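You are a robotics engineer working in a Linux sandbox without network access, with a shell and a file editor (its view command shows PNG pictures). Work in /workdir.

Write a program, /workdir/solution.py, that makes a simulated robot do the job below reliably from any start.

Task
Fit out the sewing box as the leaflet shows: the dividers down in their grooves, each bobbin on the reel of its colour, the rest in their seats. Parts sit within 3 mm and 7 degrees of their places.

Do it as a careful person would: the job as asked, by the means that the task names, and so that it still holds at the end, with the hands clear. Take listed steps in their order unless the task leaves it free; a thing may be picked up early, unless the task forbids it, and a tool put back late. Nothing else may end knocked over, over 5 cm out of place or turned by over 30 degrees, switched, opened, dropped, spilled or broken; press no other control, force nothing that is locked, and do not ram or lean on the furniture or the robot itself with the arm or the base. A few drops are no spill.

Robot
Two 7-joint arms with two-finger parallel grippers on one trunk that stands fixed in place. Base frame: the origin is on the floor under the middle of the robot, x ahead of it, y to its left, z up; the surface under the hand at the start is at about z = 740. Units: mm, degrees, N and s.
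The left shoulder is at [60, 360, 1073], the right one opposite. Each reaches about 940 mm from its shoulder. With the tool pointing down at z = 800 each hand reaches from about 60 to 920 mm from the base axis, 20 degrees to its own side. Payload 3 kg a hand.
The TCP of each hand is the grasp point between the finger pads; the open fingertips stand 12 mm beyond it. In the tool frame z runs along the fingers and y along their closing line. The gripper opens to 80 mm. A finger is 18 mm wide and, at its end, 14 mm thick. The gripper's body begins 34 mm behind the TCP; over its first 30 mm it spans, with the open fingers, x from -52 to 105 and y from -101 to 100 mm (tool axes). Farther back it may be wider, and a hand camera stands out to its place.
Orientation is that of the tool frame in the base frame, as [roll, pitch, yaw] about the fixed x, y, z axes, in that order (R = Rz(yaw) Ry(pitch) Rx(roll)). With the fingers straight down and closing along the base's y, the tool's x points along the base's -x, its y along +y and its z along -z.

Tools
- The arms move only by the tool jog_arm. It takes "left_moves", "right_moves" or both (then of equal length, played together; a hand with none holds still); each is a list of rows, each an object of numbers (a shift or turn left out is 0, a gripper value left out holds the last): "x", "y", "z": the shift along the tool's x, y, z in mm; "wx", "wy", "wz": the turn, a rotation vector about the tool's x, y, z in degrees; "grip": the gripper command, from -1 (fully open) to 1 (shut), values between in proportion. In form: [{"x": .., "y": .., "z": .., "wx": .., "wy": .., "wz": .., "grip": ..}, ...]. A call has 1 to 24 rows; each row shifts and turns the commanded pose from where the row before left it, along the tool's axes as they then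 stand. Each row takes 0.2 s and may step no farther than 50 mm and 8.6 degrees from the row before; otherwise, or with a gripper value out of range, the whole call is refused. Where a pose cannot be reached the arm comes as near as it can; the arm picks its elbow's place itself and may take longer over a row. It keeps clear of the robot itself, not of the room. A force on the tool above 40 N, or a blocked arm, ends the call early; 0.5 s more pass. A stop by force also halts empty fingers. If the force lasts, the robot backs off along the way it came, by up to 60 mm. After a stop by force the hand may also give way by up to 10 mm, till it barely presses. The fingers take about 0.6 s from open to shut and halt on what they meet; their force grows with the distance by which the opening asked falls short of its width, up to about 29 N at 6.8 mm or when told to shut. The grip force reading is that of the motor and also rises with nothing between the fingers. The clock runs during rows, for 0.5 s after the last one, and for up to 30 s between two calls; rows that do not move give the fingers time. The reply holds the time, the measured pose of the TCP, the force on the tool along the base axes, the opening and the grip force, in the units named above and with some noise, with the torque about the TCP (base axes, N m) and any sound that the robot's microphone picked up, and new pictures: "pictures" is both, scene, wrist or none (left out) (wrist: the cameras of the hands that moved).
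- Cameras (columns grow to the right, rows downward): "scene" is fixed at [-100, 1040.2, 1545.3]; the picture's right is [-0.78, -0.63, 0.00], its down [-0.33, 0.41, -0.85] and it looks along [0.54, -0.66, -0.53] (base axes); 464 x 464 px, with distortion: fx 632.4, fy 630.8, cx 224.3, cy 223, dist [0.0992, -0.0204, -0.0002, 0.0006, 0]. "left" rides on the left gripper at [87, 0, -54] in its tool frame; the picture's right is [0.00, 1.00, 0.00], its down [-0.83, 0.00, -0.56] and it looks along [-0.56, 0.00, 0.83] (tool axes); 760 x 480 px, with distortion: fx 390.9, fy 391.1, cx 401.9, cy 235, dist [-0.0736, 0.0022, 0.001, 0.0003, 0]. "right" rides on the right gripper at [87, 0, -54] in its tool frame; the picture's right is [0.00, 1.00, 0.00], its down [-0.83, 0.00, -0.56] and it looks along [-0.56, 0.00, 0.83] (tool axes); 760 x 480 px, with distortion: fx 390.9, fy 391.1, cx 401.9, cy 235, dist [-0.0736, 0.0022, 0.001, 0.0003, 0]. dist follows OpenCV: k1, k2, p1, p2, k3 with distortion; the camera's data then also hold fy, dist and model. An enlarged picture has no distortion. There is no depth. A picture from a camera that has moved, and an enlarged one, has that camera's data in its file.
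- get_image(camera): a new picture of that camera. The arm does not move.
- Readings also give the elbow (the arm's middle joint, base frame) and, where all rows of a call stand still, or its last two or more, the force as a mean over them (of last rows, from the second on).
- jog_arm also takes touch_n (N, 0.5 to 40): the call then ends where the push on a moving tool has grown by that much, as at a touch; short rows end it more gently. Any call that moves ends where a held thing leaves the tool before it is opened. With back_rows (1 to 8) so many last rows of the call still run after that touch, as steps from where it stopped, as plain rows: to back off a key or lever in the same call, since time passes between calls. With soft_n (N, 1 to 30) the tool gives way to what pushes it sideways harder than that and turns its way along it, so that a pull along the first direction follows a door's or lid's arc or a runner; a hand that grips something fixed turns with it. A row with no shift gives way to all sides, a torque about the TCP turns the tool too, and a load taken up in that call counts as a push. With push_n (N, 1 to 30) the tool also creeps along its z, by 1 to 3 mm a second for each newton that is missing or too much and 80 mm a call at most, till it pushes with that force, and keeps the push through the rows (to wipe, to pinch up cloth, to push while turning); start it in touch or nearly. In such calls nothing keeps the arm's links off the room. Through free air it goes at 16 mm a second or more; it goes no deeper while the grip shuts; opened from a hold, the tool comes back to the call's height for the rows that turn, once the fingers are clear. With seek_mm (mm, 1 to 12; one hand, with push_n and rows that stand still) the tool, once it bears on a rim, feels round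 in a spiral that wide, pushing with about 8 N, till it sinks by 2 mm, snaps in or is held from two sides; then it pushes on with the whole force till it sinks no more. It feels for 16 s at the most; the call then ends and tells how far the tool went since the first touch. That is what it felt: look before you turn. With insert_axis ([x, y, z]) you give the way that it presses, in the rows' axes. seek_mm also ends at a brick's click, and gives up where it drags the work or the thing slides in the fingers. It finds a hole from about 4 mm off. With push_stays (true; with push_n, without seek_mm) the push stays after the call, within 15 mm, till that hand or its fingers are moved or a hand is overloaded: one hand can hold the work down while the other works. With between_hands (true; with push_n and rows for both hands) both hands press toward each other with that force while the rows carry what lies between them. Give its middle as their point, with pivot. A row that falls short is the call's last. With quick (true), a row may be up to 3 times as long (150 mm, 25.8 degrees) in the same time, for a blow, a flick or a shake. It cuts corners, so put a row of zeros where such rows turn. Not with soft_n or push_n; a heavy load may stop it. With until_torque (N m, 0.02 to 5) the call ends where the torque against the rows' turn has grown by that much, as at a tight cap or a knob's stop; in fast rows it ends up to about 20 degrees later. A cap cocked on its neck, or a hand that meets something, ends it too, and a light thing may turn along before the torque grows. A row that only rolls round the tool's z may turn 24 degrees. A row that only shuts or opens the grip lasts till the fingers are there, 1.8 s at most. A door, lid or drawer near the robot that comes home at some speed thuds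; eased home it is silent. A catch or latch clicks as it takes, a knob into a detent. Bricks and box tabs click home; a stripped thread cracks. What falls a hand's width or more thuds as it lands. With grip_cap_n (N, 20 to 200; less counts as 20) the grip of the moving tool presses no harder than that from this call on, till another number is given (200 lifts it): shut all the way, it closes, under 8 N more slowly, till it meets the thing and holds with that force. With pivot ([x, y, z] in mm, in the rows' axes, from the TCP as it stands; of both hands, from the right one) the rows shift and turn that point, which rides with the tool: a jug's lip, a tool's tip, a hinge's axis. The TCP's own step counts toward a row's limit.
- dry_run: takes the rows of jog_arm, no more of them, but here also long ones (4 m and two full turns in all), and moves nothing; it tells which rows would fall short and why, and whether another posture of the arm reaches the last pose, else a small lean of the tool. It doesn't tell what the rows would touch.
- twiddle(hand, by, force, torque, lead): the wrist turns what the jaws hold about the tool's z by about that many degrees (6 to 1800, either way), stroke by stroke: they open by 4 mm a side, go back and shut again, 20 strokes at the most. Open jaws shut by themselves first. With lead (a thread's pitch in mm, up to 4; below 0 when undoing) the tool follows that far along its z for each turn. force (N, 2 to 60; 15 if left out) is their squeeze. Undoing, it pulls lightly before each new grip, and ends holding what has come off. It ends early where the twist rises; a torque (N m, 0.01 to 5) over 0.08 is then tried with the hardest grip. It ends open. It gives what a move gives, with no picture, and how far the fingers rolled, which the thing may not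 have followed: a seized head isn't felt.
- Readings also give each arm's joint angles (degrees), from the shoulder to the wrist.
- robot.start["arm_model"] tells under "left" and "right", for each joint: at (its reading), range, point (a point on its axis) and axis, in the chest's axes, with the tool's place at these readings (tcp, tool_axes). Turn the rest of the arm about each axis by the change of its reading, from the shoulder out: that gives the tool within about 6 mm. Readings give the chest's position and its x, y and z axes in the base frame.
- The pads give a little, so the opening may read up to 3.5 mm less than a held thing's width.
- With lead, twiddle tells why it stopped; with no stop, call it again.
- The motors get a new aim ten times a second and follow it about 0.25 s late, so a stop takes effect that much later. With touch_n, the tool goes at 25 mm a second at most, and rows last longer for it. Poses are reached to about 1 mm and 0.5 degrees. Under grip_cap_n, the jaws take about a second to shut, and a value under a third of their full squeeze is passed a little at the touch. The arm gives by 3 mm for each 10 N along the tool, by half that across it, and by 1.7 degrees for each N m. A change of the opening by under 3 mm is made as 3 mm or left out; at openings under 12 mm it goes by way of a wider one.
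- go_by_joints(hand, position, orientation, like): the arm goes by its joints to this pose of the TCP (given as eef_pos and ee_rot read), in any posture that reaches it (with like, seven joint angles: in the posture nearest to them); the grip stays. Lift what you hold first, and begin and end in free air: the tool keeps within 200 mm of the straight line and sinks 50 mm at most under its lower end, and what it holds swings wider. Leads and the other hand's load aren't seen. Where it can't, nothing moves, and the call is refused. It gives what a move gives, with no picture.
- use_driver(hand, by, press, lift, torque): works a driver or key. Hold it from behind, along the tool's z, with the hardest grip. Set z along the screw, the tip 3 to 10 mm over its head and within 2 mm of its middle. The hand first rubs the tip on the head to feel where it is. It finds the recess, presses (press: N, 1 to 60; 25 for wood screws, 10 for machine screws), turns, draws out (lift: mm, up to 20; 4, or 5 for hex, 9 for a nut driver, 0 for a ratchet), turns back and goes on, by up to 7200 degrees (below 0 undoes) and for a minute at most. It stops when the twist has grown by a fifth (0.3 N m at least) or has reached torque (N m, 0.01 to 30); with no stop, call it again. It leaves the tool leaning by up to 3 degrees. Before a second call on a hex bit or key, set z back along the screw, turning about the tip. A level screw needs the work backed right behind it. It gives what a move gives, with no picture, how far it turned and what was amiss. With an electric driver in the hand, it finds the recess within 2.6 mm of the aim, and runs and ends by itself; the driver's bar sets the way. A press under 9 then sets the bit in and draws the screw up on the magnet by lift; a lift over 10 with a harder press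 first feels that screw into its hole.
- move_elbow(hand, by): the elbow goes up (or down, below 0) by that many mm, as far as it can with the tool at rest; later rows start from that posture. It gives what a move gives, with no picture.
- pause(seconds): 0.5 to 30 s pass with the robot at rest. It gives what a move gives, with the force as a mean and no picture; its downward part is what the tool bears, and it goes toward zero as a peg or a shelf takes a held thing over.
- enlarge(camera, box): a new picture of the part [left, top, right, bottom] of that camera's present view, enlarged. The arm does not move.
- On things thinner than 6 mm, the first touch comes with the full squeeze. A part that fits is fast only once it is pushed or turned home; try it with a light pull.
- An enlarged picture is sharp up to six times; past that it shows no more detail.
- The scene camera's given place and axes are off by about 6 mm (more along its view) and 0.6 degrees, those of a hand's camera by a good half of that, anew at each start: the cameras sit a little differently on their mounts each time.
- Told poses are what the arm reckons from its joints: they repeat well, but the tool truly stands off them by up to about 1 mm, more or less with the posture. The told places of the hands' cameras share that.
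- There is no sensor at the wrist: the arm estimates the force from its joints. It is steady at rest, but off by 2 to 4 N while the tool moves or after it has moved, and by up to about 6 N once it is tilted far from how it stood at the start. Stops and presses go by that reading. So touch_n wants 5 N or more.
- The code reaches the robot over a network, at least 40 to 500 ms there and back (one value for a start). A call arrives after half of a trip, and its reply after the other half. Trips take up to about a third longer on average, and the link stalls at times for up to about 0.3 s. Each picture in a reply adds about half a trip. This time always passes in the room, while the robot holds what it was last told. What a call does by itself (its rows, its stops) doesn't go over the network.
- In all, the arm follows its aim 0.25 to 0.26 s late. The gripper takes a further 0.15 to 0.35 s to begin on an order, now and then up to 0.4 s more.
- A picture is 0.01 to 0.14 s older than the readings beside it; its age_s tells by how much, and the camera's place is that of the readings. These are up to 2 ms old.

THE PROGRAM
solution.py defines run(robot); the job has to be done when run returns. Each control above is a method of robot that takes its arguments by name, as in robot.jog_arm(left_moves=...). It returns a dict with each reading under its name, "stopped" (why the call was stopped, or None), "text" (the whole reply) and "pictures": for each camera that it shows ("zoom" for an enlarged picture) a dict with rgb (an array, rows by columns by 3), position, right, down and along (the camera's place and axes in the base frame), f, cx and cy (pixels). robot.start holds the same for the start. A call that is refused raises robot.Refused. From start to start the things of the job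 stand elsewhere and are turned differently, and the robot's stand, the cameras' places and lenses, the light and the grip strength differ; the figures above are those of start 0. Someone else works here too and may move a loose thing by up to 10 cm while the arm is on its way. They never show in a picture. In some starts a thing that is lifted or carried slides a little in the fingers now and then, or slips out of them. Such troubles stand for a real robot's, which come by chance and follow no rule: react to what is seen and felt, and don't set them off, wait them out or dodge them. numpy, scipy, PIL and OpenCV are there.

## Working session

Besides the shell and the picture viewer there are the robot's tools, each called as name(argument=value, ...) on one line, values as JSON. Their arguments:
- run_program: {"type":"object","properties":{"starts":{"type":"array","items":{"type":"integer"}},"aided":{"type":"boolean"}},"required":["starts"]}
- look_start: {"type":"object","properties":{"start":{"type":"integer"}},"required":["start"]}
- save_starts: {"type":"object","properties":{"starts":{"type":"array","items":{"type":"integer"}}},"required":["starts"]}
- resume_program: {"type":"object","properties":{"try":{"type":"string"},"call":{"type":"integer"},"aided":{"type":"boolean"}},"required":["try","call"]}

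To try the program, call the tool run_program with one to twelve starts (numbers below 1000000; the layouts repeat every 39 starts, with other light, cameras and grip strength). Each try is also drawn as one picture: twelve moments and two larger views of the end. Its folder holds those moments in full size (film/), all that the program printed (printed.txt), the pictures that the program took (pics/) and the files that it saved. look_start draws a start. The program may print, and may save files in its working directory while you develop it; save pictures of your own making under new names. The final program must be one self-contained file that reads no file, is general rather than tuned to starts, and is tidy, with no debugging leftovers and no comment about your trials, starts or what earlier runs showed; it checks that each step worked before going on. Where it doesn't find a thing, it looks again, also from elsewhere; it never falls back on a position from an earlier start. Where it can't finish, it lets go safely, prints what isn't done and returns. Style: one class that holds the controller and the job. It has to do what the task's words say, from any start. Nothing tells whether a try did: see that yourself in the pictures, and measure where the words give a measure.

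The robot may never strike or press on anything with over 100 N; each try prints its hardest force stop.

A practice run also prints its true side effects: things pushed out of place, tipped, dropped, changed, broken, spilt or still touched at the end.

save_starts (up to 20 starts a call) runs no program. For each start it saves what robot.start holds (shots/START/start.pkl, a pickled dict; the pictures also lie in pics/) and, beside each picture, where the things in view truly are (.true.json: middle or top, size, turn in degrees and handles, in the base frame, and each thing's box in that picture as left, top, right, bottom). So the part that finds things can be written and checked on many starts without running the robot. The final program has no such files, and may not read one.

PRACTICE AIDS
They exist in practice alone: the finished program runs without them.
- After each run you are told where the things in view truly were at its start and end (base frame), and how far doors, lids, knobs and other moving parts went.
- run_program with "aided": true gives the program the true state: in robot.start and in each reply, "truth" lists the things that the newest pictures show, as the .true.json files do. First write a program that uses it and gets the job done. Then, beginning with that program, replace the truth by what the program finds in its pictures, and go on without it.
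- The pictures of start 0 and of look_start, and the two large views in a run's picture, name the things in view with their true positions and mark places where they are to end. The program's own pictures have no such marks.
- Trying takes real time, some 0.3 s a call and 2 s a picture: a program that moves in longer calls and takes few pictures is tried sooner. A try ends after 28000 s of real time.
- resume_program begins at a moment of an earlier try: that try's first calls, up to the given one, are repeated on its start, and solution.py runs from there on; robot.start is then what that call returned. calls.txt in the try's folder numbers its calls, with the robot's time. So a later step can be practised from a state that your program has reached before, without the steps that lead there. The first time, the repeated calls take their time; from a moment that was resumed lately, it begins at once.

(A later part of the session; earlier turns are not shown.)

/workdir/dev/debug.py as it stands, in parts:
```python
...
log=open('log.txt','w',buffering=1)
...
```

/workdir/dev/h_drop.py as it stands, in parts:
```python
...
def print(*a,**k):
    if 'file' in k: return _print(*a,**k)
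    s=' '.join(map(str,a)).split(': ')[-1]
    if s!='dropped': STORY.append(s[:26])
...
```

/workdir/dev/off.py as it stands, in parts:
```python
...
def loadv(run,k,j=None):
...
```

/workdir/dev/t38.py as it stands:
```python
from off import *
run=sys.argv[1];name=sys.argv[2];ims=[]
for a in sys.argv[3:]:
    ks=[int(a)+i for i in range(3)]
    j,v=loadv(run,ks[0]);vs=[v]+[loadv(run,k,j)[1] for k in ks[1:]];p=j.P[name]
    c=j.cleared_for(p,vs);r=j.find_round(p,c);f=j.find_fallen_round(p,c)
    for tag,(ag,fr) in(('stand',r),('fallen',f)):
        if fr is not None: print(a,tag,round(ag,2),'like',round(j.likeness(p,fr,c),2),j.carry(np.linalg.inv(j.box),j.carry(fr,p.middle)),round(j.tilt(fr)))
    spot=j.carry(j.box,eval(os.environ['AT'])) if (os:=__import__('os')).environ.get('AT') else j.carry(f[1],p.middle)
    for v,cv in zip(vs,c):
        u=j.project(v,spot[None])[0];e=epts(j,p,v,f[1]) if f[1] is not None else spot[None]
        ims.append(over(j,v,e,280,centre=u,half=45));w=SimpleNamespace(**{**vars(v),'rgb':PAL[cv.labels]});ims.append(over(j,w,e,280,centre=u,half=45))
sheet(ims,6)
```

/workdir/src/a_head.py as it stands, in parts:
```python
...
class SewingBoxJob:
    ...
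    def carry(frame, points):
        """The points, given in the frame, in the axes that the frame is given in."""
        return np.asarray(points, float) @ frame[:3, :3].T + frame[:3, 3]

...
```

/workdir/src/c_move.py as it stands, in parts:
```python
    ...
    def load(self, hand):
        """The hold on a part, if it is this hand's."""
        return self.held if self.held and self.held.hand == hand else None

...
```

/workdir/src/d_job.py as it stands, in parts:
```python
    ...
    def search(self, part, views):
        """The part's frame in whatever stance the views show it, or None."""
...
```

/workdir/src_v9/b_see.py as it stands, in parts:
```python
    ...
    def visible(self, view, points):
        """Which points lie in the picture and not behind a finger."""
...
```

View /workdir/pics/a.png

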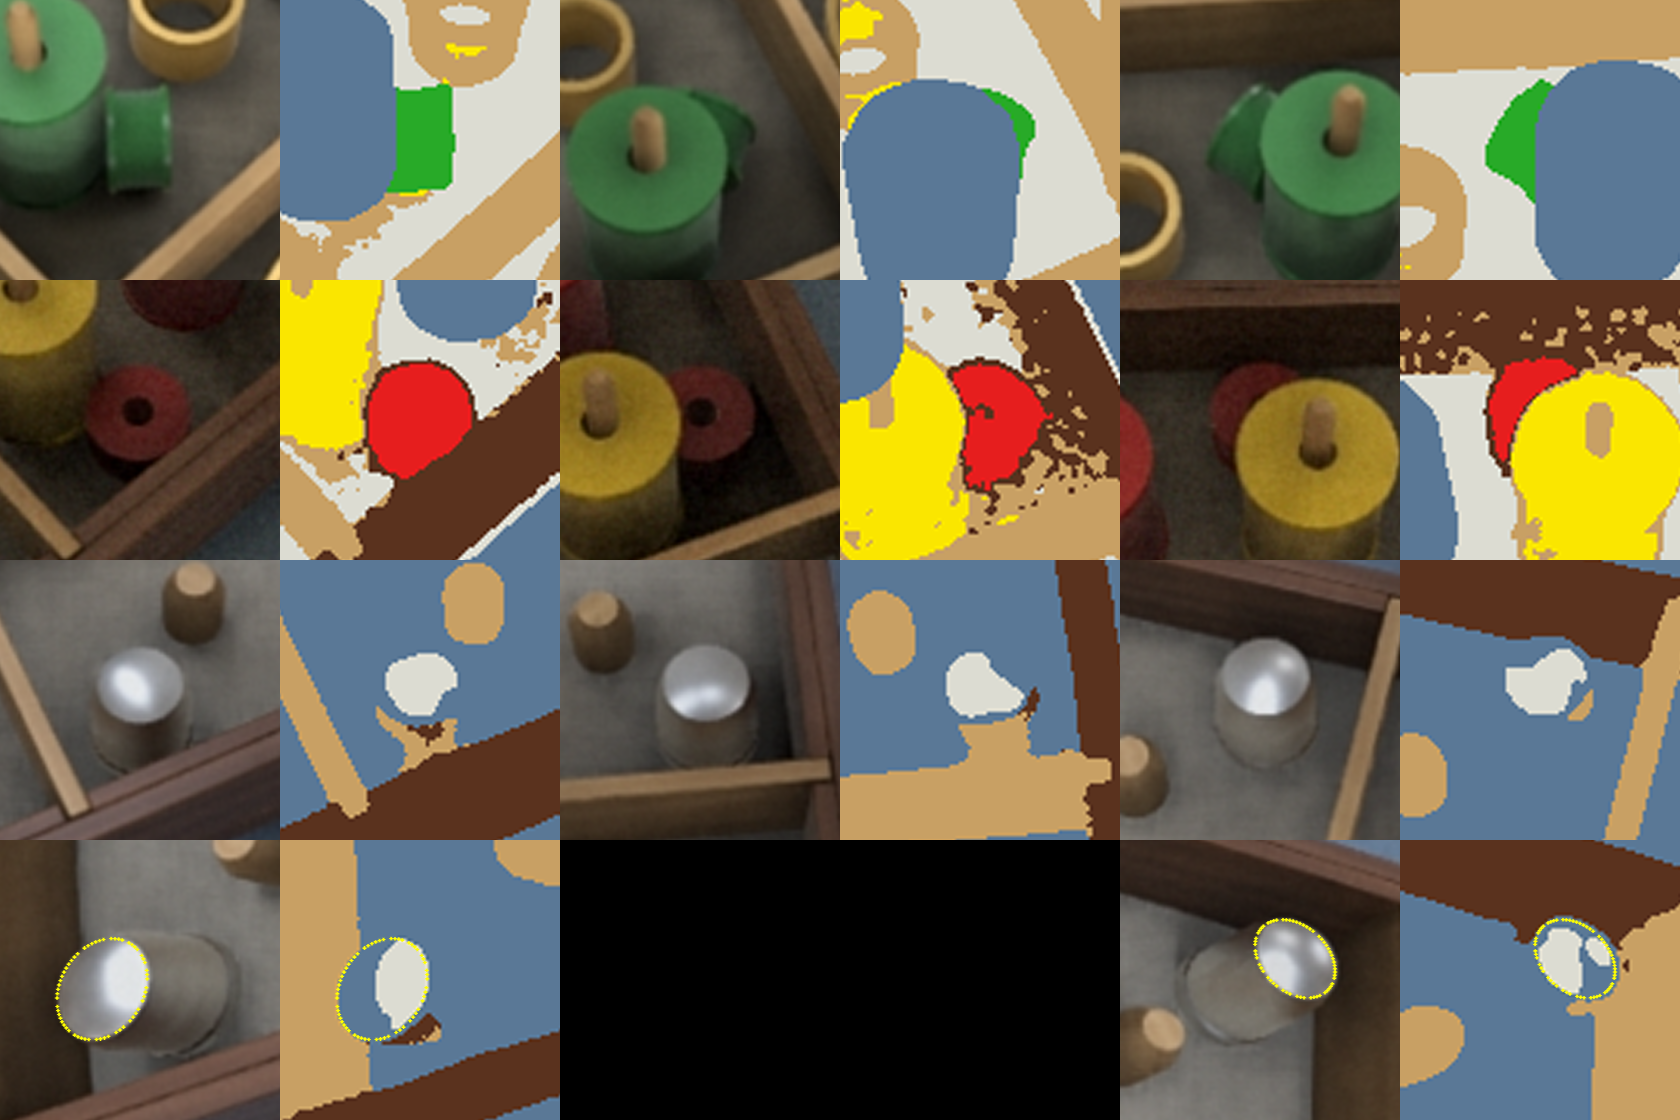

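```bash
cd /workdir && cat > dev/mkset.py <<'E'
# collect recorded round-part searches (three views) with truth
import glob,pickle,re,os,numpy as np
out=[]
for d in sorted(glob.glob('/workdir/runs/03[5-8]_*')+glob.glob('/workdir/runs/04[1-9]_*')+glob.glob('/workdir/runs/05*')):
    if not os.path.exists(d+'/log.txt'): continue
    name=None;views=[];seen=[];stack=[]
    L=open(d+'/log.txt').read().split('\n')
    for i,l in enumerate(L):
        if '=====' in l: name=' '.join(l.split()[1:-1])
        if l.startswith('#'):
            k=int(l.split()[0][1:])
            if os.path.exists(f'{d}/v{k:03d}.pkl'): views.append(k)
        elif 'align' in l and views:
            if 'refine' in l and len(views)==3 and 'divider' not in name:
                key=name.split();t=None
                for k in views:
                    r=pickle.load(open(f'{d}/v{k:03d}.pkl','rb'))[2]
                    c=[t for t in r.get('truth') or [] if all(w in t['name'] for w in key)]
                    if c: t=c[0]
                if t is not None:
                    tag=(name,tuple(np.round(np.array(t['centre'])/2)))
                    if seen.count(tag)<2: out.append((d.split('/')[-1],name,views,t['centre'],t['tilt']));seen.append(tag)
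            views=[]
pickle.dump(out,open('/workdir/dev/set.pkl','wb'));print(len(out))
E
python3 dev/mkset.py
cat > dev/t51.py <<'E'
from off import *
import collections
cases=pickle.load(open('/workdir/dev/set.pkl','rb'));C=collections.Counter();res={}
a,n=int(sys.argv[1]),int(sys.argv[2])
for i,(run,name,ks,c,tilt) in list(enumerate(cases))[a::n]:
    if len(sys.argv)>4 and str(i) not in sys.argv[4:]: continue
    j,v=loadv(run,ks[0]);vs=[v]+[loadv(run,k,j)[1] for k in ks[1:]];p=j.P[name];p.frame=None
    if sum(j.visible(v,np.array([c]))[0] for v in vs)<2: continue
    f=j.search(p,vs);e=None if f is None else np.linalg.norm(j.carry(f,p.middle)-c)
    dt=None if f is None else min(abs(j.tilt(f)-tilt),abs(180-j.tilt(f)-tilt) if p.either_way else 999)
    r='none' if f is None else 'ok' if e<3 and dt<12 else 'near' if e<20 else 'WRONG'
    inb=bool((abs(j.carry(np.linalg.inv(j.box),c)[:2])<(140,85)).all());C[inb,r]+=1;res[i]=r
    if r!='ok': print(i,run,name,ks[0],j.carry(np.linalg.inv(j.box),c).round(),tilt,r,*([round(e,1),round(j.tilt(f))] if f is not None else []),flush=True)
print(sorted(C.items()))
E
cd dev; cat > par.sh <<'E'
#!/bin/bash
OMP_NUM_THREADS=1 python3 $1 0 2 > /tmp/o1 2>&1 & OMP_NUM_THREADS=1 python3 $1 1 2 > /tmp/o2 2>&1; wait; cat /tmp/o1 /tmp/o2
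E
chmod +x par.sh; time ./par.sh t51.py
```

```text
217
8 035_start19 tape measure 349 [-93. 131.  10.] 180 near 1.8 2
16 035_start19 tape measure 427 [-53. 136.  10.] 0 near 0.9 175
38 035_start31 yellow bobbin 179 [58. 67. 22.] 90 near 5.7 90
40 035_start31 yellow bobbin 247 [58. 66. 22.] 90 near 9.6 90
82 037_start456 red bobbin 141 [-109.   40.   58.] 0 WRONG 272.2 0
148 042_start1 blue bobbin 293 [91. 61. 18.] 0 none
212 042_start36 green bobbin 284 [-7. 25. 22.] 90 none
216 042_start6 red bobbin 179 [-76.  61.  18.] 0 WRONG 192.3 90
[((False, 'near'), 2), ((False, 'ok'), 62), ((True, 'WRONG'), 2), ((True, 'near'), 2), ((True, 'none'), 2), ((True, 'ok'), 38)]
13 035_start19 tape measure 390 [-54. 138.  10.] 0 near 1.3 177
41 035_start31 yellow bobbin 250 [58. 66. 22.] 90 near 7.8 76
[((False, 'near'), 1), ((False, 'ok'), 63), ((True, 'near'), 1), ((True, 'ok'), 41)]
real	6m2.604s
user	11m41.807s
sys	0m2.637s
```

```bash
cd /workdir/dev && python3 t38.py 035_start19 "tape measure" 349 390 427; grep -n "tape" ../runs/035_start19/log.txt | cut -c1-150
```

```text
349 stand 1.48 like 0.98 [-92.23 130.84  10.  ] 0
349 fallen 1.69 like 0.98 [-93.03 131.3    8.24] 2
390 stand 1.34 like 0.94 [-53.78 138.1   10.  ] 0
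390 fallen 1.6 like 0.93 [-53.84 138.22   8.79] 177
427 stand 1.4 like 0.94 [-52.27 136.42  10.  ] 0
427 fallen 1.72 like 0.94 [-52.49 135.81   9.87] 175
635:===== tape measure 334
638:      take tape measure left [ 403.55 -107.02  762.    -57.18   -0.      0.  ] 58.0
645:    DROP tape measure 0.85
687:    found tape measure [607.  32. 749.] tilt 177 true [607.0, 31.0, 750.0] 180
688:      take tape measure left [606.67  31.56 754.81  -7.12 -20.     0.  ] 56.2
739:    found tape measure [579.  54. 761.] tilt 90 true [579.0, 54.0, 762.0] 90
740:      take tape measure left [ 579.49   55.26  760.55 -107.11    0.      0.  ] 56.6
789:    found tape measure [580.  60. 749.] tilt 177 true [580.0, 60.0, 750.0] 0
790:      take tape measure left [577.03  60.75 755.31  -7.14 -20.     0.  ] 56.0
841:    found tape measure [592.  55. 761.] tilt 90 true [592.0, 54.0, 762.0] 90
842:      take tape measure left [591.49  54.22 760.64  72.88 -20.     0.  ] 57.2
893:    found tape measure [581.  63. 749.] tilt 3 true [581.0, 62.0, 750.0] 0
896:      take tape measure left [581.16  62.92 761.38   2.87  -0.     0.  ] 58.0
903:    SLID tape measure [-0.7 -1.2 -1.2] 4
913:      sits tape measure True 1 leave | 0.65 0.8 1.27
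```

View /workdir/pics/a.png

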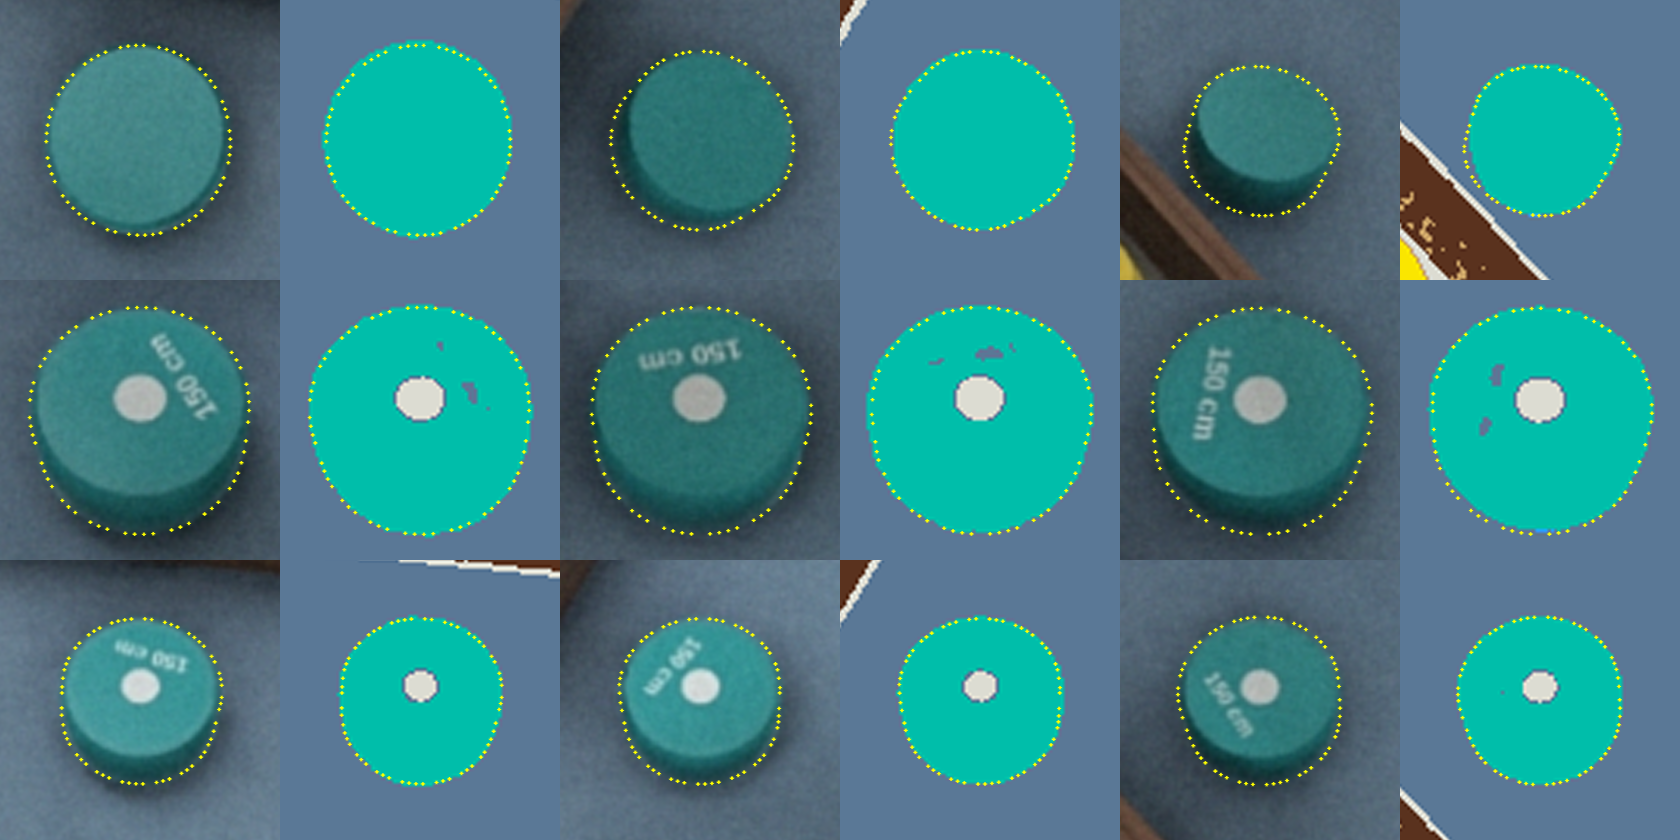

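```bash
cd /workdir; ls; wc -l src/*.py
```

```text
allt.pkl
dev
pics
runs
shots
solution.py
src
src_v1
src_v2
src_v3
src_v4
src_v5
src_v6
src_v7
src_v8
src_v9
start0
tab.py
  198 src/a_head.py
  562 src/b_see.py
  444 src/c_move.py
  499 src/d_job.py
 1703 total
```

```bash
cd /workdir; cat src/a_head.py
```

```text
"""Fit out the sewing box in the leaflet's order: dividers, reels, bobbins, then the rest.

Units are mm and degrees. A hand's pose is [x, y, z, yaw, pitch, roll], with the fingers
straight down at zero angles. A thing's frame is a 4 x 4 matrix with its origin in the middle
of its foot and its z pointing up.
"""
from contextlib import suppress
from itertools import product
from types import SimpleNamespace

import cv2
import numpy as np
from scipy.spatial import KDTree
from scipy.spatial.transform import Rotation

TABLE = 740.0
UP = np.array([0.0, 0.0, 1.0])
DOWN = np.diag([-1.0, 1.0, -1.0])
MAP_LOW, MAP_HIGH, MAP_STEP = np.array([220.0, -520.0]), np.array([1130.0, 760.0]), 2.5
STEEPNESS = 1.75  # of what stands beside the table

# The arms, and the hand as blocks (x from, x to, y from, y to, lowest z) in the tool frame.
SHOULDER = {"left": np.array([60.0, 360.0, 1073.0]), "right": np.array([60.0, -360.0, 1073.0])}
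TWIST = {"left": (-195, 105), "right": (-105, 195)}
PARK = {"left": (400, 520, 1050, 0, 0, 0), "right": (400, -420, 1050, 0, 0, 0)}
LONGEST_STRETCH = 715.0
FINGERTIP = 12.0
HANDOVER = (480, 60, 920)
HAND_BLOCKS = ((-21, 21, 0, 102, -34), (-33, 33, 0, 102, -52), (-53, 0, 0, 18, -44),
               (0, 106, 0, 15, -34), (-55, 55, 0, 55, -95))
FINGER_BLOCKS = ((-9, 9, 0, 14, 12), (-10, 10, 0, 17, -4), (-10, 10, 0, 20, -7.5),
                 (-11, 11, 0, 23.5, -11), (-11, 11, 0, 27, -15))
PAD_EDGES = (((8.96, 1, 10.1), (8.96, 9.47, 10.1)), ((8.96, 9.47, 10.1), (9.29, 9.34, -5.5)),
             ((9.29, 8, -5.5), (-7.65, 8, -5.5)), ((-7.65, 8, -5.5), (-7.65, 1, -5.5)))

# Each colour is a stretch of (log R/G, log B/G), counted from the colour of the table.
COLOURS = {
    "table": ((-0.02, 0.03), (0.03, -0.03)), "pale": ((0.13, -0.13), (0.23, -0.26)),
    "wood": ((0.33, -0.40), (0.47, -0.65)), "walnut": ((0.42, -0.28), (0.57, -0.48)),
    "red": ((0.70, -0.10), (1.40, -0.17)), "pink": ((0.45, 0.07), (0.60, 0.07)),
    "purple": ((0.22, 0.25), (0.55, 0.75)), "blue": ((-0.13, 0.14), (-0.35, 0.20)),
    "teal": ((-0.30, -0.13), (-1.00, -0.14)), "green": ((-0.10, -0.38), (-0.50, -0.75)),
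    "yellow": ((0.26, -0.65), (0.33, -1.45)),
}
LABEL = {name: index for index, name in enumerate(COLOURS)}

# The box, in its own frame.
BOX_OUTER, BOX_INNER, BOX_ROUNDING = (140, 85), (131, 76), 1.0
BOX_UNDERSIDE, BOX_FLOOR, BOX_TOP = 1.8, 12.0, 37.8
PIN_X = {"red": -109, "yellow": -68, "green": -20, "blue": 68, "purple": 109}
PIN_Y, PIN_RADIUS, PIN_TOP = 40, 2.5, 68
HOLDERS = {  # x, y, outer radius, top
    "needle tube": (21, 40, 11.5, 28), "thimble": (88, -39, 6.5, 28),
    "pincushion": (0, -39, 29, 18), "tape measure": (-88, -39, 26, 18),
}
DIVIDER_THICKNESS, DIVIDER_HEIGHT, GROOVE_X, NOTCH_WIDTH = 4.0, 26.0, 45.0, 4.6
RACK_SLOT, RACK_TOP = 6.0, 15.0

# Round parts: the visible profile as (radius, height, colour up to here), the width between
# the pads, and the height of the TCP over the foot.
REEL = ((13.5, 0), (13.5, 2), (12.5, 2), (12.5, 38), (13.5, 38), (13.5, 40)), 27, 37
BOBBIN = ((10.3, 0), (10.3, 1.2), (9.6, 1.2), (9.6, 10.5), (10.3, 10.5), (10.3, 11.7)), 21, 14.5
OTHERS = {
    "thimble": (((10.4, 0, "pale"), (8, 21.6, "pale"), (5, 22.7, "pale"), (2, 23.2, "pale")), 19, 19),
    "needle tube": (((7, 0, "pink"), (8, 1, "pink"), (8, 44, "pink"), (8.7, 44, "pale"),
                     (8.7, 60.5, "pale"), (4.5, 64, "pale")), 18, 53),
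    "pincushion": (((25, 0, "wood"), (25, 13, "wood"), (23, 15, "red"), (26.5, 22, "red"),
                    (27, 29, "red"), (24, 36, "red"), (17, 41, "red"), (8, 43.5, "red")), 54, 34),
    "tape measure": (((20, 0, "teal"), (22, 2, "teal"), (22, 18, "teal"), (20, 20, "teal")), 44, 22),
}

# A part's state: where it was last, whether that is known well enough to reach for it, the
# tries to take it and to drag it free, and whether it sits in its place.
UNTOUCHED = {"frame": None, "known": False, "tries": 0, "drags": 0, "done": False}


class SewingBoxJob:
    """The controller and the job."""

    def __init__(self, robot):
        self.robot = robot
        self.troubles = (RuntimeError, ValueError, robot.Refused)
        self.read = dict(robot.start)
        self.aim = {hand: np.zeros(6) for hand in SHOULDER}
        self.aim = {hand: self.measured(hand) for hand in SHOULDER}
        self.told_mount, self.mount, self.table_colour = {}, {}, {}
        for hand in SHOULDER:
            camera = self.camera_frame(robot.start["pictures"][hand])
            self.told_mount[hand] = np.linalg.inv(self.tool(self.aim[hand])) @ camera
            self.mount[hand] = self.told_mount[hand]
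        self.palette = self.make_palette()
        self.parts = self.make_parts()
        self.box = None
        self.table = self.room = None
        self.held = None
        self.clutter = np.zeros((0, 3))
        self.mishaps = {hand: [] for hand in SHOULDER}

    # ---------------------------------------------------------------- geometry

    @staticmethod
    def frame(origin, angles=(0, 0, 0)):
        out = np.eye(4)
        out[:3, :3] = Rotation.from_euler("ZYX", angles, degrees=True).as_matrix()
        out[:3, 3] = origin
        return out

    def tool(self, pose):
        """The tool's frame at the pose."""
        out = self.frame(pose[:3], pose[3:])
        out[:3, :3] = out[:3, :3] @ DOWN
        return out

    @staticmethod
    def carry(frame, points):
        """The points, given in the frame, in the axes that the frame is given in."""
        return np.asarray(points, float) @ frame[:3, :3].T + frame[:3, 3]

    @staticmethod
    def nudged(frame, step, axes=np.eye(3), pivot=(0, 0, 0)):
        """The frame shifted along the axes by step[:3] and turned about them by step[3:],
        round a point of its own."""
        out = frame.copy()
        out[:3, :3] = cv2.Rodrigues(np.radians(axes @ step[3:]))[0] @ frame[:3, :3]
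        out[:3, 3] += axes @ step[:3] + (frame - out)[:3, :3] @ pivot
        return out

    def turned(self, part, frame, turn):
        """The part's frame after a turn about its middle and its own axes."""
        return self.nudged(frame, np.r_[0, 0, 0, turn], frame[:3, :3], part.middle)

    @staticmethod
    def angles(axes):
        return Rotation.from_matrix(axes[:3, :3]).as_euler("ZYX", degrees=True)

    @staticmethod
    def tilt(frame):
        return np.degrees(np.arccos(np.clip(frame[2, 2], -1, 1)))

    @staticmethod
    def heading(vector):
        return np.degrees(np.arctan2(vector[1], vector[0]))

    @staticmethod
    def ring(x, y, radius, z, count=36):
        angle = np.linspace(0, 2 * np.pi, count, endpoint=False)
        return np.c_[x + radius * np.cos(angle), y + radius * np.sin(angle), np.full(count, z)]

    # ---------------------------------------------------------------- the parts

    def make_parts(self):
        """All parts in the leaflet's order, each with its seat in the box's frame."""
        parts = [self.make_divider("long divider", 268.6, 0, 0),
                 self.make_divider("first short divider", 158.6, -GROOVE_X, 90),
                 self.make_divider("second short divider", 158.6, GROOVE_X, 90)]
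        for kind, (profile, width, hold), level in (("reel", REEL, 0), ("bobbin", BOBBIN, 40)):
            for colour, x in PIN_X.items():
                painted = [(*corner, colour) for corner in profile]
                parts.append(self.make_round(f"{colour} {kind}", painted, width, hold,
                                             (x, PIN_Y, BOX_FLOOR + level), PIN_TOP))
        for name, (profile, width, hold) in OTHERS.items():
            x, y, _, top = HOLDERS[name]
            parts.append(self.make_round(name, profile, width, hold, (x, y, BOX_FLOOR), top))
        return parts

    def make_divider(self, name, length, x, yaw):
        """A divider as points on its faces; its entry is the height at which it meets the box."""
        half = np.array([length, DIVIDER_THICKNESS, DIVIDER_HEIGHT]) / 2
        points, normals = [], []
        for axis, sign in product(range(3), (1, -1)):
            steps = [np.linspace(-size, size, int(size) + 1) for size in half]
            steps[axis] = [sign * half[axis]]
            points += product(*steps)
            normals += [sign * np.eye(3)[axis]] * (len(points) - len(normals))
        hull = list(product(np.linspace(-half[0], half[0], 60), (-half[1], half[1]), (0, half[2], 2 * half[2])))
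        return SimpleNamespace(
            name=name, round=False, steel=False, length=length, long=x == 0, middle=UP * half[2],
            points=np.array(points) + UP * half[2], normals=np.array(normals), hull=np.array(hull),
            labels=np.full(len(points), LABEL["wood"]), width=DIVIDER_THICKNESS, hold=24, entry=BOX_TOP,
            seat=self.frame((x, 0, BOX_FLOOR), (yaw, 0, 0)), **UNTOUCHED)

    def make_round(self, name, profile, width, hold, seat, entry):
        """A round part as points on its surface, with normals as long as the area they stand for."""
        corners = [(0, *profile[0][1:]), *profile, (0, *profile[-1][1:])]
        points, normals, labels = [], [], []
        for low, high in zip(corners, corners[1:]):
            rise = np.subtract(high[:2], low[:2])
            count = int(np.linalg.norm(rise) / 1.5) + 2
            for radius, z in np.linspace(low[:2], high[:2], count):
                points.append(self.ring(0, 0, radius, z, 72))
                normals.append(self.ring(0, 0, rise[1], -rise[0], 72) * radius / count)
                labels += [LABEL[high[2]]] * 72
        points = np.vstack(points)
        return SimpleNamespace(
            name=name, round=True, steel=name == "thimble", either_way=entry == PIN_TOP,
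            middle=UP * profile[-1][1] / 2, points=points, normals=np.vstack(normals), hull=points[::7],
            labels=np.array(labels), colour=LABEL[profile[len(profile) // 2 - 1][2]], width=width, hold=hold,
            entry=entry, seat=self.frame(seat), **UNTOUCHED)
```

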